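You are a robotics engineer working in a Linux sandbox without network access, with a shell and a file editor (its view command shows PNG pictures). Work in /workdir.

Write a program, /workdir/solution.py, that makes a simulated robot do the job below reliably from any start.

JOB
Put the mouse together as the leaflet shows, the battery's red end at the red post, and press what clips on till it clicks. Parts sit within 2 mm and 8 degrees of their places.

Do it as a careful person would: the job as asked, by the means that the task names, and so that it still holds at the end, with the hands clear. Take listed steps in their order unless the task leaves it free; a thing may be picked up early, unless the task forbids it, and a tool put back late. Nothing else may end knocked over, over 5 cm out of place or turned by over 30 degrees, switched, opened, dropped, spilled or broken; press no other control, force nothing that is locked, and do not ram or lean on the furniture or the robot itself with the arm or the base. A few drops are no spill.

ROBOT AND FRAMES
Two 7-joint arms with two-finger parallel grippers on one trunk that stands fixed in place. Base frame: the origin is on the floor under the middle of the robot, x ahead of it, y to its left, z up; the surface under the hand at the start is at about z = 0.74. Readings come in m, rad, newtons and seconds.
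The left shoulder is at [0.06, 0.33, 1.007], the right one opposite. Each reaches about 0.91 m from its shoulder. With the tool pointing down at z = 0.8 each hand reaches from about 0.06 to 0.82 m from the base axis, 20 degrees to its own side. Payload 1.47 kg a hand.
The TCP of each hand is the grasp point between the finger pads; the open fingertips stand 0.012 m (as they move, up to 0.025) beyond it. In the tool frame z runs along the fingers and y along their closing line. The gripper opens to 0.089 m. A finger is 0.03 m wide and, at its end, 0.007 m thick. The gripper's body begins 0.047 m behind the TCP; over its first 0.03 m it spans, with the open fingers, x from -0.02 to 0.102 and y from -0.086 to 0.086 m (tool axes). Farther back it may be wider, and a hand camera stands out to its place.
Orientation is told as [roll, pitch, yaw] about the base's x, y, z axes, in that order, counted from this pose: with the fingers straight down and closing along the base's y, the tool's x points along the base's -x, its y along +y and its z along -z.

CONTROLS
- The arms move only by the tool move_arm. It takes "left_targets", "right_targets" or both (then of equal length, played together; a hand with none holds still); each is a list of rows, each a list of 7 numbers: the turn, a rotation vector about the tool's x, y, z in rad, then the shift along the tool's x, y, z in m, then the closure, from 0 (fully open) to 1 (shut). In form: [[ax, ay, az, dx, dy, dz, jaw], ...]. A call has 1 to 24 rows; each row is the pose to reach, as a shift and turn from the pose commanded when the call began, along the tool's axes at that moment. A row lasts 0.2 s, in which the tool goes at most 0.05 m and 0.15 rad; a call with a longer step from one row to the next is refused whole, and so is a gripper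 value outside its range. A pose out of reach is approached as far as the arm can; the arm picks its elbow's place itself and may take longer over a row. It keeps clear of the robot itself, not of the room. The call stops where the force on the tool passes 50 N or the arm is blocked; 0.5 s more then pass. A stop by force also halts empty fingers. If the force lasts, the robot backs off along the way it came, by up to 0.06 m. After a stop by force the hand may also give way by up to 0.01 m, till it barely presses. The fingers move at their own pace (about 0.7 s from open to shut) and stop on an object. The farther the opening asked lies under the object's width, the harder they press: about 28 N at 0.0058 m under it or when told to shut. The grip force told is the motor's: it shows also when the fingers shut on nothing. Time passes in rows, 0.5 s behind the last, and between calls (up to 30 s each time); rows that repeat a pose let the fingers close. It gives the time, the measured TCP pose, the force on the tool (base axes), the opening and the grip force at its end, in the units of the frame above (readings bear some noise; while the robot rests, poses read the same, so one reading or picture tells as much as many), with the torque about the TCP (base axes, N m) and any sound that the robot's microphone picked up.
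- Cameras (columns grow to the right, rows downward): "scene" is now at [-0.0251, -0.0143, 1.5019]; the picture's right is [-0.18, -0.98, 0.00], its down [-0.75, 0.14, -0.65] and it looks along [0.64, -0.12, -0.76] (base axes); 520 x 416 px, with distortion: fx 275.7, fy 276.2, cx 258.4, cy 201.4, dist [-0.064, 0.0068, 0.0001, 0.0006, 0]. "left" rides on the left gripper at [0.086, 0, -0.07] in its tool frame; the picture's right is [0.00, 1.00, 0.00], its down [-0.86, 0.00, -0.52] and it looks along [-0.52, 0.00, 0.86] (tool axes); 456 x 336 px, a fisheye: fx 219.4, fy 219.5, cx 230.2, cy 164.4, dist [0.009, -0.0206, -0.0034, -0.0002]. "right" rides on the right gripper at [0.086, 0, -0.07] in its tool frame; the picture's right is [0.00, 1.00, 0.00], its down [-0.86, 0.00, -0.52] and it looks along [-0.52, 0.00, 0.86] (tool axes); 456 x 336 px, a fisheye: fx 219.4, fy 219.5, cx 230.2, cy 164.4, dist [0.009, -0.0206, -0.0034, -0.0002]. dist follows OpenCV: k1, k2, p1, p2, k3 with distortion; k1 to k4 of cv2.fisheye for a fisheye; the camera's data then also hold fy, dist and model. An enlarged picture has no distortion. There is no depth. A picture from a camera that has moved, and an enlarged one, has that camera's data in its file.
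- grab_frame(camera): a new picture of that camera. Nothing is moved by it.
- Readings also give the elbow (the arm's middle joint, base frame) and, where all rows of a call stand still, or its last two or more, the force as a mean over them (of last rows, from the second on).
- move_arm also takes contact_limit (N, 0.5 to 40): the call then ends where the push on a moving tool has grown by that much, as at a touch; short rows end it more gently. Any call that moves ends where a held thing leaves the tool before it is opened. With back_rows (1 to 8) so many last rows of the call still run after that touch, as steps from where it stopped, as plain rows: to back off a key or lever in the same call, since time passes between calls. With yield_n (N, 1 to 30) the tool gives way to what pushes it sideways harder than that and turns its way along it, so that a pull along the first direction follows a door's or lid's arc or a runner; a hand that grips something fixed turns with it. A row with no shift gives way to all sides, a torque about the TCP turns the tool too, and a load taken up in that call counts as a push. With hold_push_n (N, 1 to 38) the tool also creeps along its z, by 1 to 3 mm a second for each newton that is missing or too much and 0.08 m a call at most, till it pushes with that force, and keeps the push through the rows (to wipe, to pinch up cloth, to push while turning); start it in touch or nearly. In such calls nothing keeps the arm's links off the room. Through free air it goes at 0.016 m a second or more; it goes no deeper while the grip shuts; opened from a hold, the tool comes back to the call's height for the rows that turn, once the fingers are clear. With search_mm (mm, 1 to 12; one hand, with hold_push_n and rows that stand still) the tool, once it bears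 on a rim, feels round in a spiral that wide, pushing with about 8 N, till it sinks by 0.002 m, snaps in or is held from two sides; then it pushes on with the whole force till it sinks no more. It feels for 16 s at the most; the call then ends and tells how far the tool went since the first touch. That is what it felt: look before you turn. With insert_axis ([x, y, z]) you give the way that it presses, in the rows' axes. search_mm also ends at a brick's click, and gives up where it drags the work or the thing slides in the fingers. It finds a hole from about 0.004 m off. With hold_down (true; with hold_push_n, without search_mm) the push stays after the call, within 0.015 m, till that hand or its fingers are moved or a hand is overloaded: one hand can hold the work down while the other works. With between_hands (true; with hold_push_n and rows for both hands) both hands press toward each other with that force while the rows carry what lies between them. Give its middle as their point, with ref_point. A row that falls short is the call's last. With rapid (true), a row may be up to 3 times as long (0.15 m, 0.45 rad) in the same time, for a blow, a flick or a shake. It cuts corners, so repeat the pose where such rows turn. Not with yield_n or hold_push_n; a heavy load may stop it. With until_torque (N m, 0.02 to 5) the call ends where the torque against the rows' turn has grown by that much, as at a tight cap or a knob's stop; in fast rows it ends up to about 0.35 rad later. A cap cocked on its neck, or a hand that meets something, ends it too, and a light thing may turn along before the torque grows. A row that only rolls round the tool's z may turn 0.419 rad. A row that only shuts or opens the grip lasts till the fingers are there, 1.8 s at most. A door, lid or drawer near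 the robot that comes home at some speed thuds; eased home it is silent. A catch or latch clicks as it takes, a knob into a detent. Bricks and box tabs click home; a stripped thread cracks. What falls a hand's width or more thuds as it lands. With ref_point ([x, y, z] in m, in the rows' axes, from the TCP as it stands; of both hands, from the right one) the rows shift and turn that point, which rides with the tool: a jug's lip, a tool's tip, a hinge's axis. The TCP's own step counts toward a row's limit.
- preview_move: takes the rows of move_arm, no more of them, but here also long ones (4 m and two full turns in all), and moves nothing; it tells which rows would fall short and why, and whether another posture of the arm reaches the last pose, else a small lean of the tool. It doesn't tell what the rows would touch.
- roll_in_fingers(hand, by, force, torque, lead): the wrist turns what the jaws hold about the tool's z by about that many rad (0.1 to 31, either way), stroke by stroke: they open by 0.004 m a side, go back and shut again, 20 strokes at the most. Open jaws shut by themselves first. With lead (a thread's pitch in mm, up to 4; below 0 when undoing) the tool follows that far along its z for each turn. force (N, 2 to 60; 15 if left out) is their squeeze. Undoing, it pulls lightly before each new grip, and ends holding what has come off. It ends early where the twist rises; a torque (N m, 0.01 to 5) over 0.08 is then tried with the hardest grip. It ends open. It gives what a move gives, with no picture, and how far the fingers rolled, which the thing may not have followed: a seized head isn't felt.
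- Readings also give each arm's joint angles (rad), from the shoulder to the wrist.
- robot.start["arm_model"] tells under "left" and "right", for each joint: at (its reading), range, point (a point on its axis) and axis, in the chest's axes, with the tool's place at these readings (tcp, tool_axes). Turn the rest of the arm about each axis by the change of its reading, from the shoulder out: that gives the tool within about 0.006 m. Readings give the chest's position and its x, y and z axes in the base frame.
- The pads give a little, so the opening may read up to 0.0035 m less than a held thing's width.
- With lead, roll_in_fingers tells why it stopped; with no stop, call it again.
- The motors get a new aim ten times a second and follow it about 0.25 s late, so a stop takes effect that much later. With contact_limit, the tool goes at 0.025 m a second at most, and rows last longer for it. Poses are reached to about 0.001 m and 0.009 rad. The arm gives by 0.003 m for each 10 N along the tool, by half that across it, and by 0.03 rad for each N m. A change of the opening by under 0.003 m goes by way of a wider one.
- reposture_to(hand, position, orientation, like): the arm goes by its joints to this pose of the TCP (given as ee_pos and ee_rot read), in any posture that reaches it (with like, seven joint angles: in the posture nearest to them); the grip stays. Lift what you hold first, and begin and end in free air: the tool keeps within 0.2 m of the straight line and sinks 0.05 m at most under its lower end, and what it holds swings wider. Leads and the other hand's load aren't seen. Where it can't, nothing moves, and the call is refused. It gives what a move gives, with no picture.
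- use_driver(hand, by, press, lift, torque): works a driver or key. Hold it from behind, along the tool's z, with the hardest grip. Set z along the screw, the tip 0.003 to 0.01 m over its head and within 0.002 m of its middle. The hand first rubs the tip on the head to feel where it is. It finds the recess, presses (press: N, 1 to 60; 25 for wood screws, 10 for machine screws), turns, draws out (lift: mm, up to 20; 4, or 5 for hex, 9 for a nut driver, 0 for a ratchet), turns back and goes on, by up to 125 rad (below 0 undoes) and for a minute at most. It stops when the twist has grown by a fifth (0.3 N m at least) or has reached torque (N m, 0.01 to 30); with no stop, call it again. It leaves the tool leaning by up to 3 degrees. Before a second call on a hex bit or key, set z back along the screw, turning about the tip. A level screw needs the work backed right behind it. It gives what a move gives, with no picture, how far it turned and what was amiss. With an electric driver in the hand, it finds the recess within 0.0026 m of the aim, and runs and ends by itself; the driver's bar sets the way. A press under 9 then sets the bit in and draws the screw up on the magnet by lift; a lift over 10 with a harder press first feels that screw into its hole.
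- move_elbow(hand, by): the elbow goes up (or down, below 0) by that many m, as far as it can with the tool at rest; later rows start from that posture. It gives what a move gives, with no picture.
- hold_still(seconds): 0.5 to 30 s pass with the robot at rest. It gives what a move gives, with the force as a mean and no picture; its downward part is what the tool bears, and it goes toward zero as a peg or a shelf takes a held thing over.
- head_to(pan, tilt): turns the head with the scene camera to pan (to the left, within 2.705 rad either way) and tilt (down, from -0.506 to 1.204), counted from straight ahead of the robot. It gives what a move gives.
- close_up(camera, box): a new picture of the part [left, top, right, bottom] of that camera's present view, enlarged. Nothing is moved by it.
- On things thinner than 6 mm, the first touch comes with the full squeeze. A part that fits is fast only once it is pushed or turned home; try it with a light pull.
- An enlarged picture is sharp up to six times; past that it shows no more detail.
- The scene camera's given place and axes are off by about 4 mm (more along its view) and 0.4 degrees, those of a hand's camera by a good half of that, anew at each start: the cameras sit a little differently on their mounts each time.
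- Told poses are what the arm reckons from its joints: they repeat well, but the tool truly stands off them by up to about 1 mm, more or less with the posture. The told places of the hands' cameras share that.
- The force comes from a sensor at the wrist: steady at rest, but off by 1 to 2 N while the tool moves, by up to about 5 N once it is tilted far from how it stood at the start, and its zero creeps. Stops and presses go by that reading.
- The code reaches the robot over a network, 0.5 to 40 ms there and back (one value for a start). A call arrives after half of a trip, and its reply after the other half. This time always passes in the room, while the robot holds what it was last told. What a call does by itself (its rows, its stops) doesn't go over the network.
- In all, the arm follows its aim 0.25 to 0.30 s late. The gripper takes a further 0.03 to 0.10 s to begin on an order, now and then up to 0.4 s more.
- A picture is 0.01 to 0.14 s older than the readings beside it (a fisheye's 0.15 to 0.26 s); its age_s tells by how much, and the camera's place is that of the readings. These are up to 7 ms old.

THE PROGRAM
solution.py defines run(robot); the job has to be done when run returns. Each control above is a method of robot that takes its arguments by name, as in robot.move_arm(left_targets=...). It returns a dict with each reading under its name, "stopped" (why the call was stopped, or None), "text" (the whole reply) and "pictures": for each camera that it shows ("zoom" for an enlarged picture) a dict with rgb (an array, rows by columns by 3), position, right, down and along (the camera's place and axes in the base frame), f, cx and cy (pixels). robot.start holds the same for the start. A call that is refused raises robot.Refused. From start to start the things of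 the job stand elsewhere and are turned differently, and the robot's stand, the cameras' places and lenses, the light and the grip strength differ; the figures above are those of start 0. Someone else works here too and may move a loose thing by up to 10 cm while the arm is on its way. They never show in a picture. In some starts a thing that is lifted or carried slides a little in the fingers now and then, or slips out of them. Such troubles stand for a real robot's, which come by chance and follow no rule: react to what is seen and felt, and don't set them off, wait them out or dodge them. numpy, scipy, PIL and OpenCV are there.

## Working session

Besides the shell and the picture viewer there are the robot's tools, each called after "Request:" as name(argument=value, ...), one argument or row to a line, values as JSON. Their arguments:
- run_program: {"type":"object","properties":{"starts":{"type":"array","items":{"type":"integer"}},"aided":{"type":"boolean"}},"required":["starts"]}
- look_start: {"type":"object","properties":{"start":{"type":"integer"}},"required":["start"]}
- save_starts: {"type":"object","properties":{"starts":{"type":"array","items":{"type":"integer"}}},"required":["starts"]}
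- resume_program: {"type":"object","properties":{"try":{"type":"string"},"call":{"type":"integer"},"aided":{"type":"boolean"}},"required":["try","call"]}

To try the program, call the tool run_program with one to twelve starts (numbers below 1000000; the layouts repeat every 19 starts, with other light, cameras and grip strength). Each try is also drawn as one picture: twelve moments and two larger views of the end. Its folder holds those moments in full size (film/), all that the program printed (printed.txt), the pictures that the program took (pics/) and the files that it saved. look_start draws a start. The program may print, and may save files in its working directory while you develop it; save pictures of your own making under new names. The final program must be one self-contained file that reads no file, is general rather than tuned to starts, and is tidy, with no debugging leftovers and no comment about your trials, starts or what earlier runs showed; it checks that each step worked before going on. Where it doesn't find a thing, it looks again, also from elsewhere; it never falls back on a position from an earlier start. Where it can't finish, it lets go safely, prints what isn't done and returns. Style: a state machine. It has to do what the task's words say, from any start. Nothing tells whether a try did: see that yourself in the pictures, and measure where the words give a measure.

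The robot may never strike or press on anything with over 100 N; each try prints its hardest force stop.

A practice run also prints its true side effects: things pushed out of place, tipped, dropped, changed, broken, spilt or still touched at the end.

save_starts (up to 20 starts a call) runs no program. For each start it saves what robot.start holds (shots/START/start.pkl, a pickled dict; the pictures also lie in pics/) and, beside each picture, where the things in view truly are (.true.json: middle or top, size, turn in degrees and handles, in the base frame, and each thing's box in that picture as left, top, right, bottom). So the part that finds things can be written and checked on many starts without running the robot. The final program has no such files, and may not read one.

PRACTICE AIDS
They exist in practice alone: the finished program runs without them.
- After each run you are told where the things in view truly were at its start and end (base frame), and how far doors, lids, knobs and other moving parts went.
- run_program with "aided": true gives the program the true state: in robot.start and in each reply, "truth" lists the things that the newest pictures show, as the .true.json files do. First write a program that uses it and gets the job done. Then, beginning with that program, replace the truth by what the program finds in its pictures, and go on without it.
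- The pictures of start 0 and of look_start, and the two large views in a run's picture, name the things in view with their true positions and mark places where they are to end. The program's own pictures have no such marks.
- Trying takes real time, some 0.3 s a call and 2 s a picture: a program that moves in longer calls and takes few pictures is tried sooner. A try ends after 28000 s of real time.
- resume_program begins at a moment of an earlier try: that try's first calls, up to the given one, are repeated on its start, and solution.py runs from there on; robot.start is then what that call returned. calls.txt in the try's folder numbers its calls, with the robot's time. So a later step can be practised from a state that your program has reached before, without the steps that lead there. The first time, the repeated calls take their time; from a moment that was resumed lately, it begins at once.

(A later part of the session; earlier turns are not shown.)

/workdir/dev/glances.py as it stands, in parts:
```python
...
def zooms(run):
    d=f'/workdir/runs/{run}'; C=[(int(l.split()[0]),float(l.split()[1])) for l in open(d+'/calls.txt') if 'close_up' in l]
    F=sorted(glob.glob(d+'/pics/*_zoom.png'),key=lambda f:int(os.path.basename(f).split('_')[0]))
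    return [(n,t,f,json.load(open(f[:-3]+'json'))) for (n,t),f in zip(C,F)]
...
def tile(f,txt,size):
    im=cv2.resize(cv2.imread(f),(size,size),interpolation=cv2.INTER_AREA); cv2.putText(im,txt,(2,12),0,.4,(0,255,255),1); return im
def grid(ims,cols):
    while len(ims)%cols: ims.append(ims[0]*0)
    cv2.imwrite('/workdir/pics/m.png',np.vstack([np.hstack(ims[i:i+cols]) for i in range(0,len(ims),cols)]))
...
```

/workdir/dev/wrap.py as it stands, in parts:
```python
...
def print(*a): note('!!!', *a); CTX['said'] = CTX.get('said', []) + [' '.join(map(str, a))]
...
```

View /workdir/pics/m.png

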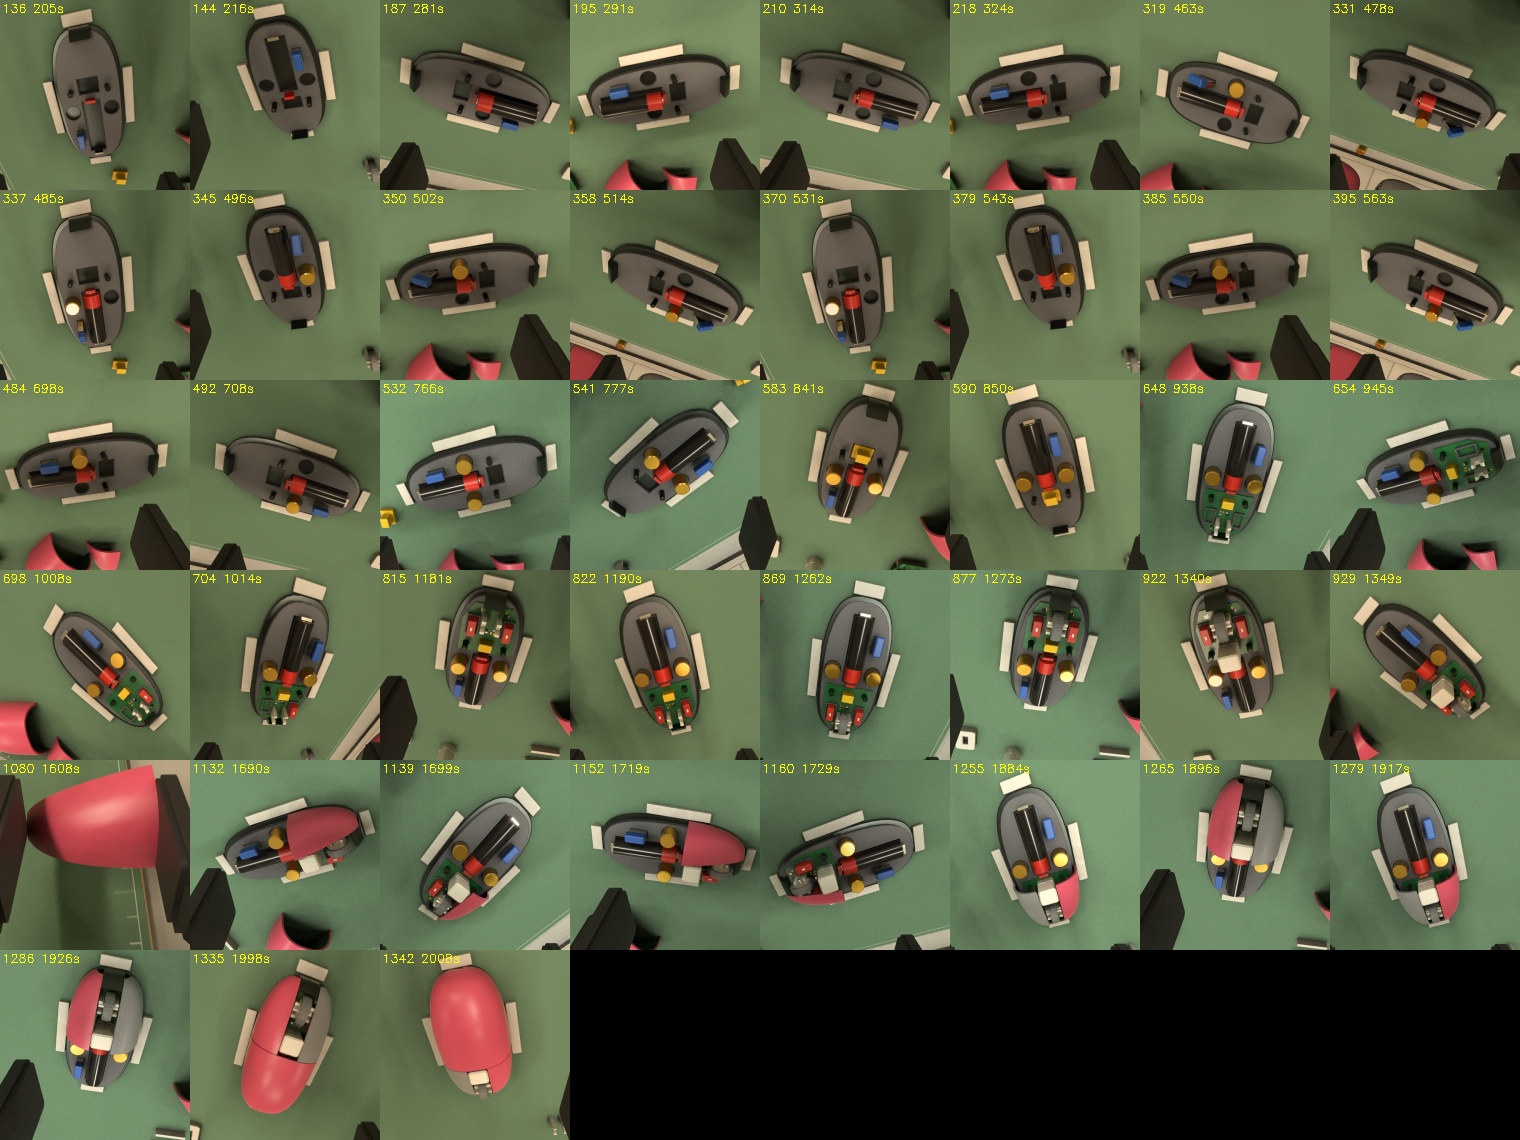

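```bash
cd /workdir; cat > dev/seq.py <<'E'
# seq.py RUN t0 t1 cols size : mosaic of the pictures a plain run took between two robot times (hand cameras only)
import sys; sys.path.insert(0,'/workdir/dev')
from glances import *
run,t0,t1,cols,size=sys.argv[1],*map(float,sys.argv[2:4]),*map(int,sys.argv[4:6])
Z=[z for z in zooms(run) if t0<=z[1]<=t1 and z[3]['position'][2]<1.3]; print(len(Z)); grid([tile(f,'%d %.0fs'%(n,t),size) for n,t,f,j in Z],cols)
E
python dev/seq.py 052_start159 395 480 4 360; sed -n 288,320p runs/052_start159/calls.txt | tr '\n' ';'
```

```text
11
288 424.2 s move_arm;289 425.1 s move_elbow;290 426.6 s move_arm;291 426.6 s close_up;292 430.3 s move_arm;293 431.2 s move_elbow;294 432.5 s move_arm;295 433.9 s move_arm;296 435.5 s move_arm;297 435.5 s close_up;298 437.3 s move_arm;299 439.3 s move_arm;300 440.4 s move_arm;301 441.6 s move_arm;302 442.9 s move_arm;303 444.1 s move_arm;304 445.0 s move_arm;305 446.6 s move_arm;306 448.1 s move_arm;307 449.7 s move_arm;308 449.7 s close_up;309 449.8 s close_up;310 451.9 s move_arm;311 454.7 s move_arm;312 455.6 s move_arm;313 457.4 s move_arm;314 458.5 s move_arm;315 459.7 s move_arm;316 461.5 s move_arm;317 463.0 s move_arm;318 463.0 s close_up;319 463.1 s close_up;320 465.3 s move_arm;
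```

View /workdir/pics/m.png

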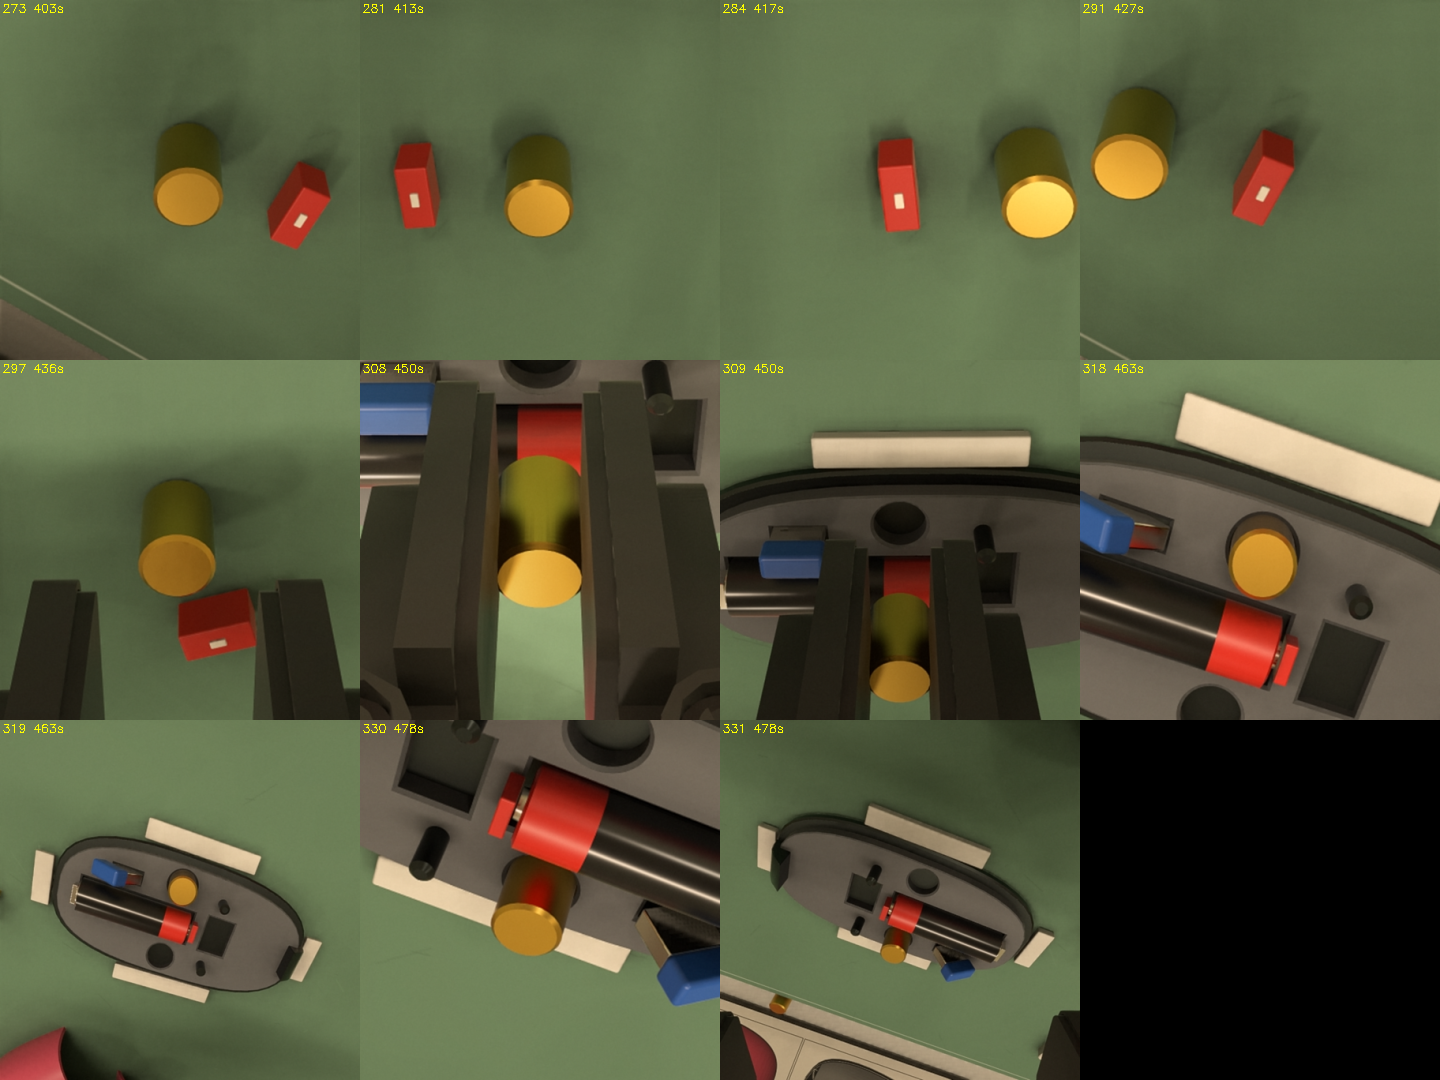

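```bash
cd /workdir; cat src/g_planner.py
```

```text
# ---------------------------------------------------------------- planning the grips

OFFSETS = np.arange(-22., 22.5)  # of the fingers, sideways from the middle of what they pinch
DEPTHS = np.arange(0, 13, 0.5)  # of the fingers, beyond the least that holds
LEAST_OVERLAP = 1.7
# Room kept round the fingers, how far each stands off the part while open, and what it costs to have no more.
MARGINS = ((2.5, 3., 0.), (1.6, 2., 0.3), (1., 1.4, 0.8), (0.6, 1., 1.6), (0.25, 0.7, 3.), (-0.3, 0.5, 6.))
HAND_MARGIN = 4.
HOVER = 30.
MAT_ROWS = np.arange(-135, 61, 10)
TRANSFER_COST = 3.
STEEPEST_LEAN = 76 * DEG

Grip = collections.namedtuple('Grip', 'pose width costs')
Stance = collections.namedtuple('Stance', 'site pose grip costs margins reach')
Transfer = collections.namedtuple('Transfer', 'arm held width source target site gaps cost')
Shove = collections.namedtuple('Shove', 'arm start sweep outcome')


class Site:
    """A place for a part: the poses in which it can be let go there and is taken again, each with a cost.

    The site is on a support.  A part starts into it at the entry height over its pose at rest; till then it keeps aside.
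    """

    def __init__(self, arrivals=(), departures=(), rest=None, support=None, entry=5., aside=np.zeros(3), snug=False):
        self.arrivals, self.departures, self.rest = arrivals, departures, rest
        self.support, self.entry, self.aside, self.snug = support, entry, aside, snug


def depth_limits(points, boxes, margin):
    """For each offset, how far the boxes can go along z before a point comes within the margin of them."""
    limits = np.full(len(OFFSETS), np.inf)
    x, y, z = points.T
    for low, high in boxes:
        middle, half = (low[0] + high[0]) / 2, (high[0] - low[0]) / 2 + margin
        near = (y > low[1] - margin) & (y < high[1] + margin) & (z < high[2] + margin + DEPTHS[-1])
        near &= np.abs(x - middle) < half + OFFSETS[-1]
        if near.any():
            lowest = np.full(2001, np.inf)
            np.minimum.at(lowest, np.round((x[near] - middle) * 10).astype(int) + 1000, z[near])
            lowest = minimum_filter1d(lowest, 2 * int(half * 10) + 1)
            limits = np.minimum(limits, lowest[(OFFSETS * 10).astype(int) + 1000] - high[2] - margin)
    return limits


def clear_behind(points, boxes, way):
    """How far back against a way some boxes must be for all the points to lie ahead of them."""
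    crossings = np.sort((boxes[:, None] - points[:, None]) / np.where(np.abs(way) < 1e-9, 1e-9, way), axis=2)
    entry, leave = crossings[:, :, 0].max(2), crossings[:, :, 1].min(2)
    return leave[entry < leave].max(initial=-np.inf)


@functools.cache
def grips_of(kind):
    """For each way to pinch a part and each direction to come from: what each offset and depth of the fingers costs."""
    grips, symmetries = [], np.array(kind.symmetries)[:, :3, :3]
    for (axis, faces, cost), angle, side in itertools.product(kind.pinches, np.arange(36) * 10 * DEG, (1, -1)):
        along = rot(axis * angle) @ unit(np.cross(axis, EX if abs(axis[2]) > 0.9 else np.cross(axis, EZ)))
        pose = frame(np.c_[np.cross(side * axis, along), side * axis, along], np.mean([face.mean(0) for face in faces], 0))
        local = [apply(inverse(pose), face) for face in faces]
        width = abs(local[0][:, 1].mean() - local[1][:, 1].mean())
        if any(abs(grip.width - width) < 0.01 and np.abs(symmetries @ grip.pose[:3, :3] - pose[:3, :3]).max((1, 2)).min() < 0.01
               for grip in grips):
            continue
        pad_end = max(face[:, 2].min() for face in local) + LEAST_OVERLAP + DEPTHS
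        overlaps = [np.minimum(PAD_HALF - np.abs(face[:, 0] - OFFSETS[:, None, None]),
                               np.minimum(pad_end[:, None] - face[:, 2], face[:, 2] - pad_end[:, None] + PAD_LENGTH))
                    for face in local]
        overlap = np.minimum(*(face.max(2) for face in overlaps))
        covered = np.mean([np.clip(face / 2, 0, 1).mean(2) for face in overlaps], 0)
        costs = cost + 2.5 * np.exp(LEAST_OVERLAP - overlap) + 1.5 * (1 - covered) + 0.02 * np.abs(OFFSETS[:, None])
        pose = pose @ shift(z=pad_end[0] + PAD_SETBACK - tip_of(width))
        own, boxes = apply(inverse(pose), kind.cloud), hand_boxes(width)
        beside = np.concatenate([finger_boxes(width, width + 6), boxes[:4]])
        limits = np.minimum(depth_limits(own[np.abs(own[:, 1]) > width / 2 + 0.8], beside, 0.7), depth_limits(own, boxes[4:], 3))
        costs[(overlap < LEAST_OVERLAP - 0.01) | (DEPTHS > limits[:, None])] = np.inf
        if np.isfinite(costs).any():
            grips.append(Grip(pose, width, costs))
    return grips


class Planner:
    """Finds the cheapest chain of transfers that brings a part from where it lies to a site."""

    def __init__(self, world, arms):
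        self.world, self.arms = world, arms

    def floor_limits(self, tool, corners):
        """For each offset, how far some corners can go along the tool before they are on the mat or the table."""
        corners = apply(tool, corners)
        corners = corners[np.argsort(corners[:, 2])[:40]] + OFFSETS[:, None, None] * tool[:3, 0]
        to_mat = (self.world.station[2, 3] - corners[..., 2:]) / tool[2, 2]
        return ((self.world.floor(corners + to_mat * tool[:3, 2]) - corners[..., 2]) / tool[2, 2]).min(1)

    def clearance_costs(self, tool, grip, points):
        """What each offset and depth costs among the points, and which of the margins it leaves."""
        costs, margins = np.full(grip.costs.shape, np.inf), np.zeros(grip.costs.shape, int)
        over_floor = (DEPTHS - self.floor_limits(tool, finger_corners(grip.width))[:, None]) * tool[2, 2]
        allowed = np.isfinite(grip.costs) & (over_floor > -0.6)
        if allowed.any():
            local, boxes = apply(inverse(tool), points), hand_boxes(grip.width + 4)
            limits = np.minimum(depth_limits(local, boxes, HAND_MARGIN),
                                self.floor_limits(tool, corners_of(boxes)) + HAND_MARGIN / tool[2, 2])
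            allowed &= DEPTHS <= limits[:, None]
            local = local[(np.abs(local) < [42, grip.width / 2 + 20, 45]).all(1)]
            for k, (margin, gap, cost) in enumerate(MARGINS):
                if allowed.any():
                    limits = depth_limits(local, finger_boxes(grip.width - 0.6, grip.width + 2 * gap), margin)
                    free = allowed & (DEPTHS <= limits[:, None])
                    costs[free], margins[free] = cost + 0.7 * np.exp(-over_floor[free] / 0.7) - 6 * np.minimum(over_floor[free], 0), k
                    allowed &= ~free
        return costs, margins

    def stances(self, part, site, poses):
        """All the ways in which a hand can have a part in one of these poses, given with their costs."""
        kind, grips, options = part.kind, grips_of(part.kind), []
        for (pose, cost), same in itertools.product(poses, kind.symmetries):
            pose = kind.levelled(pose) @ same
            for k, grip in enumerate(grips):
                tool = pose @ grip.pose
                if -tool[2, 2] > np.cos(STEEPEST_LEAN) and tool[2, 0] > -0.68 and abs(tool[2, 1]) < 0.55:
                    options.append((pose, cost, k, tool))
        if not options:
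            return []
        reach = np.transpose([self.reach_costs(arm, [tool @ shift(z=4) for *_, tool in options]) for arm in self.arms])
        points = self.world.obstacles(apply(poses[0][0], kind.mesh.centre), part, kind.mesh.radius + 42, 330)
        found = []
        for (pose, cost, k, tool), arm_costs in zip(options, reach):
            if np.isfinite(arm_costs).any():
                costs, margins = self.clearance_costs(tool, grips[k], points)
                if np.isfinite(costs).any():
                    lean = np.arccos(min(-tool[2, 2], 1)) / (40 * DEG)
                    found.append(Stance(site, pose, k, costs + cost + 0.6 * lean ** 2 + 3 * abs(tool[2, 1]), margins, arm_costs))
        return found

    @staticmethod
    def reach_costs(arm, poses):
        joints, reached = arm.solve(poses)
        slack = np.array([arm.slack(pose) for pose in poses])
        strain = 1.5 * np.exp(-np.maximum(slack, 0) / 15) + 0.03 * joints[:, 6] ** 2 + 0.2 * joints[:, 4] ** 2
        return np.where(reached & (slack > 5), strain, np.inf)

    def cheapest(self, kind, departures, arrivals, onward):
        """For each site that a part leaves, its cheapest transfers, where going on from a site costs so much."""
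        grips, ends, found = grips_of(kind), collections.defaultdict(list), collections.defaultdict(list)
        for stance in arrivals:
            if stance.site in onward:
                ends[stance.grip].append(stance)
        for k, stances in ends.items():
            for a, arm in enumerate(self.arms):
                totals = np.array([stance.costs + stance.reach[a] + onward[stance.site] for stance in stances])
                which, least = totals.argmin(0), totals.min(0) + grips[k].costs + TRANSFER_COST
                for start in departures.get(k, ()):
                    costs = least + start.costs + start.reach[a]
                    cell = np.unravel_index(costs.argmin(), costs.shape)
                    if np.isfinite(costs[cell]):
                        end = stances[which[cell]]
                        found[start.site].append(Transfer(
                            arm, grips[k].pose @ shift(OFFSETS[cell[0]], 0, DEPTHS[cell[1]]), grips[k].width, start.pose,
                            end.pose, end.site, [MARGINS[stance.margins[cell]][1] for stance in (start, end)], costs[cell]))
        return {site: sorted(transfers, key=lambda transfer: transfer.cost) for site, transfers in found.items()}

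    def transfers(self, part, goals):
        """The first transfers of the chains that take a part to one of the goals, the cheapest chain first."""
        kind, here = part.kind, Site()
        departures, onward = collections.defaultdict(list), {goal: 0. for goal in goals}
        for stance in self.stances(part, here, [(part.pose, 0.)]):
            departures[stance.grip].append(stance)
        if not departures:
            return []
        arrivals = [stance for goal in goals for stance in self.stances(part, goal, goal.arrivals)]
        found = self.cheapest(kind, departures, arrivals, onward)
        least = min(((stance.costs + grips_of(kind)[stance.grip].costs).min() + stance.reach.min() for stance in arrivals), default=0)
        for rounds, sites in enumerate((self.open_sites, self.rim_sites, self.other_sites), 2):
            if here in found and found[here][0].cost < least + rounds * (TRANSFER_COST + 1.5):
                break
            for site in sites(part):
                stances = self.stances(part, site, site.arrivals)
                arrivals += stances
                for stance in self.stances(part, site, site.departures) if site.departures else stances:
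                    departures[stance.grip].append(stance)
            for _ in range(5):
                found = self.cheapest(kind, departures, arrivals, onward)
                onward.update({site: transfers[0].cost for site, transfers in found.items() if site is not here})
        return found.get(here, [])

    def clear_spots(self, part, rows, count):
        """Free places on the mat, on some rows along it, that are handy for both arms."""
        world = self.world
        grid = apply(world.station, list(itertools.product(np.arange(-240, 241, 10), rows, [0])))
        free = cKDTree(np.vstack([apply(thing.pose, thing.kind.sparse) for thing in world.things(part)])).query(grid)[0]
        merit = np.minimum(free, part.kind.mesh.radius + 45) - 0.15 * np.max(
            [np.linalg.norm(grid - arm.shoulder, axis=1) for arm in self.arms], 0)
        spots = []
        for _ in range(count):
            spots.append(grid[merit.argmax()])
            merit[np.linalg.norm(grid - spots[-1], axis=1) < 100] = -np.inf
        return spots

    def on_mat(self, kind, spot, down, yaw):
        attitude = self.world.station[:3, :3] @ rot(EZ * yaw) @ rot(turn_between(down, -EZ))
        middle = spot - ((kind.mesh.hull - kind.mesh.centre) @ attitude[2]).min() * EZ
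        return frame(attitude, middle - attitude @ kind.mesh.centre)

    def fits(self, part, pose):
        """Whether a part in this pose keeps clear of the other things."""
        points = np.vstack([apply(thing.pose, thing.kind.sparse) for thing in self.world.things(part)])
        return part.kind.depth(apply(inverse(pose), points[np.linalg.norm(points - pose[:3, 3], axis=1) < 90])).max(initial=-9) < -4

    def sites_at(self, part, spots, layings):
        kind = part.kind
        for spot, laying in itertools.product(spots, layings):
            for yaw in np.arange(12 // kind.folds_about(laying.down)) * 30 * DEG:
                pose, rest = (self.on_mat(kind, spot, side, yaw) for side in (laying.down, laying.rest))
                if self.fits(part, pose):
                    yield Site([(pose, laying.cost)], [(rest, 0.)] if laying.cost else (), pose)

    def open_sites(self, part):
        """Sites within the mat at which a part can be set down to be taken again."""
        return self.sites_at(part, self.clear_spots(part, MAT_ROWS, 2), [laying for laying in part.kind.layings if not laying.cost])

    def other_sites(self, part):
        """Such sites with the other sides down that the part can rest on, and those where it topples over."""
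        kind, pose, spots = part.kind, part.kind.levelled(part.pose), self.clear_spots(part, MAT_ROWS, 2)
        layings = [Laying(down, down) for down in kind.downs if all(down @ laying.down < 0.99 for laying in kind.layings)]
        if -pose[2, :3] @ kind.side_down(pose) < 0.99:
            layings.append(Laying(-pose[2, :3], kind.side_down(pose), 4.))
        toppling = [laying for laying in kind.layings if laying.cost and laying.rest @ kind.side_down(pose) < 0.5]
        yield from self.sites_at(part, spots, layings)
        yield from self.sites_at(part, [spots[0], *self.clear_spots(part, MAT_ROWS[:1], 2)], toppling)

    def rim_sites(self, part):
        """Such sites at the mat's near rim."""
        kind, world = part.kind, self.world
        for spot, laying in itertools.product(self.clear_spots(part, [MAT[2] + 5], 3), kind.layings):
            for ledge in laying.ledges:
                rim = np.cross(ledge, laying.down)
                along = rot(turn_between(laying.down, -EZ)) @ rim
                pose = self.on_mat(kind, spot, laying.down, -np.arctan2(along[1], along[0]))
                points = apply(inverse(world.station) @ pose, kind.mesh.hull)
                pose = moved(pose, (MAT[2] + laying.margin - points[points[:, 2] < 1, 1].min()) * world.station[:3, 1])
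                if self.fits(part, pose):
                    yield Site([(moved(pose, lift * EZ), 0.5 + 0.7 * lift) for lift in (0, 1, 2)], [(pose, 0.)], pose, world.board)

    def shove(self, part, skip):
        """A push that takes a part to where it is easier to grip, leaving out so many of the best; or None."""
        aims = [self.slid(part, rot(EZ * heading * DEG) @ self.world.station[:3, 0] * length)
                for heading, length in itertools.product(range(0, 360, 30), (14, 28, 50, 80))]
        aims = sorted((aim for aim in aims if aim), key=lambda aim: aim[0])
        shoves = ((cost + paddle[0], Shove(*paddle[1:], sweep, outcome)) for cost, sweep, outcome in aims
                  if (paddle := self.paddle(part, sweep)))
        shoves = sorted(itertools.islice(shoves, 5), key=lambda entry: entry[0])
        return shoves[skip % len(shoves)][1] if shoves else None

    def slid(self, part, sweep):
        """How poorly a part would lie after sliding by the sweep, the sweep and that pose; None if it cannot slide so."""
        world, kind = self.world, part.kind
        others = world.obstacles(part.middle, part, far=200)
        steps = [moved(part.pose, share * sweep) for share in np.linspace(0, 1, 7)]
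        nearness = [kind.depth(apply(inverse(pose), others)).max(initial=-60) for pose in steps]
        sunk = [(world.ground(points) > points[:, 2] + 1).mean() for points in (apply(pose, kind.sparse) for pose in steps)]
        if max(nearness) > max(nearness[0] + 0.5, -4) or max(sunk) > sunk[0] + 0.01:
            return None
        pose = kind.levelled(steps[-1])
        on_rim = np.ptp([world.floor(apply(pose, kind.sparse), grown) for grown in (-5, 5)]) > 0
        if not on_rim:
            pose = twisted(pose, turn_between(pose[:3, :3] @ kind.side_down(pose), -EZ), apply(pose, kind.mesh.centre))
            pose = moved(pose, -world.gap_under(kind, pose) * EZ)
        costs = [(stance.costs + grips_of(kind)[stance.grip].costs).min() + stance.reach.min()
                 for stance in self.stances(part, None, [(pose, 0.)])]
        ease = np.log(1e-5 + np.exp(-np.array(costs)).sum())
        return 0.02 * np.linalg.norm(sweep) + 0.05 * max(nearness[-1], -50) + 5 * on_rim - ease, sweep, pose

    def paddle(self, part, sweep):
        """The cheapest way for shut fingers to push a part by the sweep: its cost, the arm and its first pose; or None."""
        world, way, cloud = self.world, unit(sweep), apply(part.pose, part.kind.cloud)
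        others, fingers = world.obstacles(part.middle, part, 70), finger_boxes(0, 0)
        leans = [np.zeros(3)] + [rot(EZ * k * 45 * DEG) @ way * lean * DEG for k in range(8) for lean in (18, 34, 48)]
        tools = [frame(tool_axes(np.arctan2(way[1], way[0]) + heading * DEG, lean), part.middle)
                 for heading in (0, 60, 90, 120, 180, 240, 270, 300) for lean in leans]
        tools = [tool @ shift(z=-tip_of(0)) for tool in tools]
        awkward = [2 * (1 + tool[2, 2]) + 1.5 * (1 - abs(tool[:3, 1] @ way)) + 2 * abs(tool[2, 0]) for tool in tools]
        costs = np.array([self.reach_costs(arm, tools) + awkward for arm in self.arms])
        low, high, best = cloud[:, 2].min(), cloud[:, 2].max(), (np.inf,)
        for a, k in zip(*np.unravel_index(np.argsort(costs, axis=None)[:60], costs.shape)):
            arm, corners = self.arms[a], apply(tools[k], finger_corners(0))
            edge = corners[corners[:, 2] < corners[:, 2].min() + 1].mean(0)
            for height in np.linspace(low + 3, high - 0.8, 7):
                cost = costs[a, k] + 3 * ((height - low) / (high - low)) ** 2
                if cost >= best[0]:
                    break
                tool = moved(tools[k], [*(part.middle - edge)[:2], height - corners[:, 2].min()])
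                behind = clear_behind(apply(inverse(tool), cloud), fingers, way @ tool[:3, :3])
                start = moved(tool, -(behind + min(2, high - height)) * way) if behind > -np.inf else None
                if start is not None:
                    poses = [moved(start, HOVER * EZ)] + [moved(start, share * (sweep + 2 * way)) for share in np.linspace(0, 1, 5)]
                    if all(arm.slack(pose) > 4 and world.room(pose, arm.boxes(pose, 0), others) > 1 for pose in poses):
                        best = cost, arm, start
        return best if best[0] < np.inf else None
```

```bash
cd /workdir; cat > solution.py <<'E'
import numpy as np
def run(robot):
    s = robot.start
    print({k: s[k] for k in ('left_ee_pos', 'left_ee_rot', 'left_opening', 'left_ft_force', 'left_finger_force', 'stopped') if k in s})
    r = robot.close_up(camera='left', box=[150, 130, 310, 290])
    for t in r.get('truth') or []:
        if any(n in t['name'] for n in ('receiver', 'weight')): print({k: t[k] for k in ('name', 'centre', 'yaw', 'tilt') if k in t})
E
```

```text
(no output)
```

Request:
resume_program(
  try="052_start159",
  call=311,
  aided=true,
)

```text
start 159: the program ran to its end; ended at 455 s after 1 calls; force stops 0; side effects: ms weight2 is still touched; picture: runs/053_start159/film.png
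truly, at the start (base frame, m): blue receiver middle [0.523, 0.21, 0.759], turned -106.0 degrees; brass weight middle [0.694, 0.285, 0.759], turned -100.0 degrees; yellow lens middle [0.649, 0.092, 0.758], turned -105.0 degrees; mouse circuit board middle [0.572, 0.132, 0.767], turned -90.0 degrees; mouse battery middle [0.799, 0.359, 0.747], turned -48.0 degrees; red microswitch middle [0.484, 0.272, 0.743], turned -73.0 degrees; white speed button middle [0.681, 0.145, 0.763], turned -128.0 degrees; pink button cover middle [0.544, -0.002, 0.761], turned 172.0 degrees; grey button cover middle [0.644, -0.249, 0.761], turned -74.0 degrees; pink palm shell middle [0.547, 0.053, 0.768], turned -49.0 degrees; green project board middle [0.637, 0.002, 0.753], turned -90.0 degrees; black mouse base middle [0.667, 0.002, 0.761], turned -90.0 degrees; blue t-shirt middle [0.569, 0.464, 0.773], its own corners (two of the hem, then the upper outer ends) [[0.689, 0.427, 0.746], [0.576, 0.526, 0.746], [0.557, 0.5, 0.745], [0.613, 0.389, 0.745]], the middle of its top edge [0.505, 0.488, 0.749], 20% lying open; cream basket middle [0.582, 0.47, 0.77], turned -90.0 degrees
truly, at the end (base frame, m): blue receiver middle [0.681, 0.031, 0.763], turned 90.0 degrees; brass weight middle [0.683, 0.007, 0.763], turned -85.0 degrees; mouse circuit board middle [0.572, 0.132, 0.767], turned -90.0 degrees; mouse battery middle [0.667, 0.024, 0.762], turned -90.0 degrees; white speed button middle [0.681, 0.145, 0.763], turned -128.0 degrees; pink button cover middle [0.544, -0.002, 0.761], turned 172.0 degrees; grey button cover middle [0.644, -0.249, 0.761], turned -74.0 degrees; pink palm shell middle [0.547, 0.053, 0.768], turned -49.0 degrees; black mouse base middle [0.667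, 0.002, 0.761], turned -90.0 degrees; green project board middle [0.637, 0.002, 0.753], turned -90.0 degrees; mouse leaflet middle [0.918, 0.011, 0.873], turned -90.0 degrees; green t-shirt middle [0.57, -0.472, 0.773], its own corners (two of the hem, then the upper outer ends) [[0.689, -0.509, 0.746], [0.577, -0.41, 0.746], [0.557, -0.436, 0.745], [0.613, -0.547, 0.745]], the middle of its top edge [0.505, -0.448, 0.749], 20% lying open; yellow basket middle [0.582, -0.466, 0.77], turned -90.0 degrees
{'left_ee_pos': [0.6928, 0.0072, 0.7867], 'left_ee_rot': [-0.002, 0.002, -3.14], 'left_opening': 0.012, 'left_ft_force': [0.4, 0.0, 1.9], 'left_finger_force': 24.5, 'stopped': None}
{'name': 'blue receiver', 'centre': [0.681, 0.031, 0.763], 'yaw': 90.0, 'tilt': 0}
{'name': 'brass weight', 'centre': [0.683, 0.007, 0.763], 'yaw': -85.0, 'tilt': 0}
```

Request:
resume_program(
  try="052_start159",
  call=313,
  aided=true,
)

```text
start 159: the program ran to its end; ended at 457 s after 1 calls; force stops 0; side effects: none; picture: runs/054_start159/film.png
truly, at the start (base frame, m): blue receiver middle [0.523, 0.21, 0.759], turned -106.0 degrees; brass weight middle [0.694, 0.285, 0.759], turned -100.0 degrees; yellow lens middle [0.649, 0.092, 0.758], turned -105.0 degrees; mouse circuit board middle [0.572, 0.132, 0.767], turned -90.0 degrees; mouse battery middle [0.799, 0.359, 0.747], turned -48.0 degrees; red microswitch middle [0.484, 0.272, 0.743], turned -73.0 degrees; white speed button middle [0.681, 0.145, 0.763], turned -128.0 degrees; pink button cover middle [0.544, -0.002, 0.761], turned 172.0 degrees; grey button cover middle [0.644, -0.249, 0.761], turned -74.0 degrees; pink palm shell middle [0.547, 0.053, 0.768], turned -49.0 degrees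; green project board middle [0.637, 0.002, 0.753], turned -90.0 degrees; black mouse base middle [0.667, 0.002, 0.761], turned -90.0 degrees; blue t-shirt middle [0.569, 0.464, 0.773], its own corners (two of the hem, then the upper outer ends) [[0.689, 0.427, 0.746], [0.576, 0.526, 0.746], [0.557, 0.5, 0.745], [0.613, 0.389, 0.745]], the middle of its top edge [0.505, 0.488, 0.749], 20% lying open; cream basket middle [0.582, 0.47, 0.77], turned -90.0 degrees
truly, at the end (base frame, m): blue receiver middle [0.681, 0.034, 0.765], turned 89.0 degrees; brass weight middle [0.788, -0.05, 0.748], turned -113.0 degrees; brass weight middle [0.684, 0.007, 0.763], turned -86.0 degrees; yellow lens middle [0.649, 0.092, 0.758], turned -105.0 degrees; mouse circuit board middle [0.572, 0.132, 0.767], turned -90.0 degrees; grey scroll wheel middle [0.732, -0.123, 0.764], turned -90.0 degrees; mouse battery middle [0.667, 0.023, 0.762], turned -91.0 degrees; red microswitch middle [0.632, 0.244, 0.756], turned -78.0 degrees; white speed button middle [0.681, 0.145, 0.763], turned -128.0 degrees; pink button cover middle [0.544, -0.002, 0.761], turned 172.0 degrees; grey button cover middle [0.644, -0.249, 0.761], turned -74.0 degrees; pink palm shell middle [0.547, 0.053, 0.768], turned -49.0 degrees; black mouse base middle [0.667, 0.002, 0.761], turned -91.0 degrees; green project board middle [0.637, 0.002, 0.753], turned -90.0 degrees; mouse leaflet middle [0.918, 0.011, 0.873], turned -90.0 degrees; green t-shirt middle [0.57, -0.472, 0.773], its own corners (two of the hem, then the upper outer ends) [[0.689, -0.509, 0.746], [0.577, -0.41, 0.746], [0.557, -0.436, 0.745], [0.613, -0.547, 0.745]], the middle of its top edge [0.505, -0.448, 0.749], 20% lying open
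{'left_ee_pos': [0.6927, 0.0072, 0.7867], 'left_ee_rot': [-0.002, 0.0, -3.14], 'left_opening': 0.0163, 'left_ft_force': [0.0, 0.0, 0.1], 'left_finger_force': 0.0, 'stopped': None}
{'name': 'blue receiver', 'centre': [0.681, 0.034, 0.765], 'yaw': 89.0, 'tilt': 37}
{'name': 'brass weight', 'centre': [0.788, -0.05, 0.748], 'yaw': -113.0, 'tilt': 0}
{'name': 'brass weight', 'centre': [0.684, 0.007, 0.763], 'yaw': -86.0, 'tilt': 0}
```

```bash
cd /workdir; cat > solution.py <<'E'
import numpy as np
def look(robot, tag, s):
    r = robot.close_up(camera='left', box=[150, 130, 310, 290])
    print(tag, s['left_ee_pos'], s['left_opening'], s['left_ft_force'], [(t['name'][:5], t['centre'], t['yaw'], t['tilt']) for t in r.get('truth') or [] if 'receiver' in t['name']])
def run(robot):
    look(robot, 'start', robot.start)
    for w in (15.1, 15.6, 16.1, 16.5, 17.2):
        s = robot.move_arm(left_targets=[[0, 0, 0, 0, 0, 0, 1 - w / 88.7]] * 4); look(robot, w, s)
        s = robot.move_arm(left_targets=[[0, 0, 0, 0, 0, 0, 1 - 7 / 88.7]] * 4)
E
grep -n "squeeze" src/b_models.py
```

```text
37:    The squeeze is how far under its width the fingers are told to shut; a tapering part springs out of a hard grip.
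41:                 flip=None, marks=(), layings=(STANDING,), spacing=1., squeeze=6.5):
43:        self.paints, self.marks, self.layings, self.squeeze = paints, marks, layings, squeeze
175:                layings=[Laying(on_side, on_side), Laying(on_tube, on_tube, 0., [-EX], -1.8), *toppling], squeeze=2.6)
```

Request:
resume_program(
  try="052_start159",
  call=312,
  aided=true,
)

```text
start 159: the program ran to its end; ended at 471 s after 16 calls; force stops 0; side effects: ms weight2 is still touched; picture: runs/055_start159/film.png
truly, at the start (base frame, m): blue receiver middle [0.523, 0.21, 0.759], turned -106.0 degrees; brass weight middle [0.694, 0.285, 0.759], turned -100.0 degrees; yellow lens middle [0.649, 0.092, 0.758], turned -105.0 degrees; mouse circuit board middle [0.572, 0.132, 0.767], turned -90.0 degrees; mouse battery middle [0.799, 0.359, 0.747], turned -48.0 degrees; red microswitch middle [0.484, 0.272, 0.743], turned -73.0 degrees; white speed button middle [0.681, 0.145, 0.763], turned -128.0 degrees; pink button cover middle [0.544, -0.002, 0.761], turned 172.0 degrees; grey button cover middle [0.644, -0.249, 0.761], turned -74.0 degrees; pink palm shell middle [0.547, 0.053, 0.768], turned -49.0 degrees; green project board middle [0.637, 0.002, 0.753], turned -90.0 degrees; black mouse base middle [0.667, 0.002, 0.761], turned -90.0 degrees; blue t-shirt middle [0.569, 0.464, 0.773], its own corners (two of the hem, then the upper outer ends) [[0.689, 0.427, 0.746], [0.576, 0.526, 0.746], [0.557, 0.5, 0.745], [0.613, 0.389, 0.745]], the middle of its top edge [0.505, 0.488, 0.749], 20% lying open; cream basket middle [0.582, 0.47, 0.77], turned -90.0 degrees
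truly, at the end (base frame, m): blue receiver middle [0.682, 0.033, 0.765], turned 88.0 degrees; brass weight middle [0.788, -0.05, 0.748], turned -113.0 degrees; brass weight middle [0.684, 0.007, 0.764], turned -86.0 degrees; yellow lens middle [0.649, 0.092, 0.758], turned -105.0 degrees; mouse circuit board middle [0.572, 0.132, 0.767], turned -90.0 degrees; grey scroll wheel middle [0.732, -0.123, 0.764], turned -90.0 degrees; mouse battery middle [0.667, 0.024, 0.762], turned -91.0 degrees; red microswitch middle [0.632, 0.244, 0.756], turned -78.0 degrees; white speed button middle [0.681, 0.145, 0.763], turned -128.0 degrees; pink button cover middle [0.544, -0.002, 0.761], turned 172.0 degrees; grey button cover middle [0.644, -0.249, 0.761], turned -74.0 degrees; pink palm shell middle [0.547, 0.053, 0.768], turned -49.0 degrees; black mouse base middle [0.667, 0.002, 0.761], turned -91.0 degrees; green project board middle [0.637, 0.002, 0.753], turned -90.0 degrees; mouse leaflet middle [0.918, 0.011, 0.873], turned -90.0 degrees; green t-shirt middle [0.57, -0.472, 0.773], its own corners (two of the hem, then the upper outer ends) [[0.689, -0.509, 0.746], [0.577, -0.41, 0.746], [0.557, -0.436, 0.745], [0.613, -0.547, 0.745]], the middle of its top edge [0.505, -0.448, 0.749], 20% lying open
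start [0.6927, 0.0072, 0.7867] 0.012 [0.2, -0.1, 0.8] [('blue ', [0.681, 0.031, 0.763], 90.0, 0)]
15.1 [0.6927, 0.0072, 0.7867] 0.0156 [0.1, -0.1, 0.1] [('blue ', [0.681, 0.034, 0.765], 89.0, 37)]
15.6 [0.6927, 0.0072, 0.7868] 0.0161 [0.1, -0.2, 0.1] [('blue ', [0.681, 0.034, 0.765], 89.0, 36)]
16.1 [0.6927, 0.0072, 0.7868] 0.0161 [0.2, -0.2, -0.1] [('blue ', [0.681, 0.034, 0.765], 89.0, 37)]
16.5 [0.6926, 0.0072, 0.7867] 0.0168 [0.2, -0.1, -0.1] [('blue ', [0.681, 0.034, 0.765], 89.0, 37)]
17.2 [0.6927, 0.0075, 0.7867] 0.0168 [0.2, -0.3, 0.0] [('blue ', [0.682, 0.033, 0.765], 88.0, 25)]
```

```bash
cd /workdir; cat > solution.py <<'E'
import numpy as np
def look(robot, tag, s):
    r = robot.close_up(camera='left', box=[150, 130, 310, 290])
    print(tag, s['left_ee_pos'], s['left_opening'], s['left_ft_force'], [(t['name'][:5], t['centre'], t['yaw'], t['tilt']) for t in r.get('truth') or [] if 'receiver' in t['name']])
def run(robot):
    look(robot, 'start', robot.start)
    robot.close_up(camera='left', box=[170, 130, 250, 210])
    s = robot.move_arm(left_targets=[[0, 0, 0, 0, 0, -0.0035, 1 - 5.5 / 88.7]] * 4); look(robot, 'up', s)
    for w in (16.5,):
        s = robot.move_arm(left_targets=[[0, 0, 0, 0, 0, 0, 1 - w / 88.7]] * 4); look(robot, w, s)
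E
```

```text
(no output)
```

Request:
resume_program(
  try="052_start159",
  call=312,
  aided=true,
)

```text
start 159: the program ran to its end; ended at 459 s after 6 calls; force stops 0; side effects: none; picture: runs/056_start159/film.png
truly, at the start (base frame, m): blue receiver middle [0.523, 0.21, 0.759], turned -106.0 degrees; brass weight middle [0.694, 0.285, 0.759], turned -100.0 degrees; yellow lens middle [0.649, 0.092, 0.758], turned -105.0 degrees; mouse circuit board middle [0.572, 0.132, 0.767], turned -90.0 degrees; mouse battery middle [0.799, 0.359, 0.747], turned -48.0 degrees; red microswitch middle [0.484, 0.272, 0.743], turned -73.0 degrees; white speed button middle [0.681, 0.145, 0.763], turned -128.0 degrees; pink button cover middle [0.544, -0.002, 0.761], turned 172.0 degrees; grey button cover middle [0.644, -0.249, 0.761], turned -74.0 degrees; pink palm shell middle [0.547, 0.053, 0.768], turned -49.0 degrees; green project board middle [0.637, 0.002, 0.753], turned -90.0 degrees; black mouse base middle [0.667, 0.002, 0.761], turned -90.0 degrees; blue t-shirt middle [0.569, 0.464, 0.773], its own corners (two of the hem, then the upper outer ends) [[0.689, 0.427, 0.746], [0.576, 0.526, 0.746], [0.557, 0.5, 0.745], [0.613, 0.389, 0.745]], the middle of its top edge [0.505, 0.488, 0.749], 20% lying open; cream basket middle [0.582, 0.47, 0.77], turned -90.0 degrees
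truly, at the end (base frame, m): blue receiver middle [0.681, 0.031, 0.763], turned 90.0 degrees; brass weight middle [0.788, -0.05, 0.748], turned -113.0 degrees; brass weight middle [0.684, 0.007, 0.763], turned -90.0 degrees; yellow lens middle [0.649, 0.092, 0.758], turned -105.0 degrees; mouse circuit board middle [0.572, 0.132, 0.767], turned -90.0 degrees; grey scroll wheel middle [0.732, -0.123, 0.764], turned -90.0 degrees; mouse battery middle [0.667, 0.024, 0.762], turned -90.0 degrees; red microswitch middle [0.632, 0.244, 0.756], turned -78.0 degrees; white speed button middle [0.681, 0.145, 0.763], turned -128.0 degrees; pink button cover middle [0.544, -0.002, 0.761], turned 172.0 degrees; grey button cover middle [0.644, -0.249, 0.761], turned -74.0 degrees; pink palm shell middle [0.547, 0.053, 0.768], turned -49.0 degrees; black mouse base middle [0.667, 0.002, 0.761], turned -90.0 degrees; green project board middle [0.637, 0.002, 0.753], turned -90.0 degrees; mouse leaflet middle [0.918, 0.011, 0.873], turned -90.0 degrees; green t-shirt middle [0.57, -0.472, 0.773], its own corners (two of the hem, then the upper outer ends) [[0.689, -0.509, 0.746], [0.577, -0.41, 0.746], [0.557, -0.436, 0.745], [0.613, -0.547, 0.745]], the middle of its top edge [0.505, -0.448, 0.749], 20% lying open
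start [0.6927, 0.0072, 0.7867] 0.012 [0.2, -0.1, 0.8] [('blue ', [0.681, 0.031, 0.763], 90.0, 0)]
up [0.6927, 0.0073, 0.7905] 0.012 [0.1, 0.0, -0.2] [('blue ', [0.681, 0.031, 0.763], 90.0, 0)]
16.5 [0.6927, 0.0073, 0.7904] 0.0163 [0.1, -0.2, -0.1] [('blue ', [0.681, 0.031, 0.763], 90.0, 0)]
```

```bash
cd /workdir; ls runs/056_start159/pics | tail; python - <<'E'
import cv2,glob,numpy as np
F=sorted(glob.glob('runs/056_start159/pics/*_zoom.png'))[-4:]
cv2.imwrite('pics/m.png',np.hstack([cv2.convertScaleAbs(cv2.imread(f),alpha=1.5) for f in (F[0],F[1],F[3])]))
E
```

```text
356_zoom.json
356_zoom.png
357_zoom.json
357_zoom.png
359_zoom.json
359_zoom.png
361_zoom.json
361_zoom.png
```

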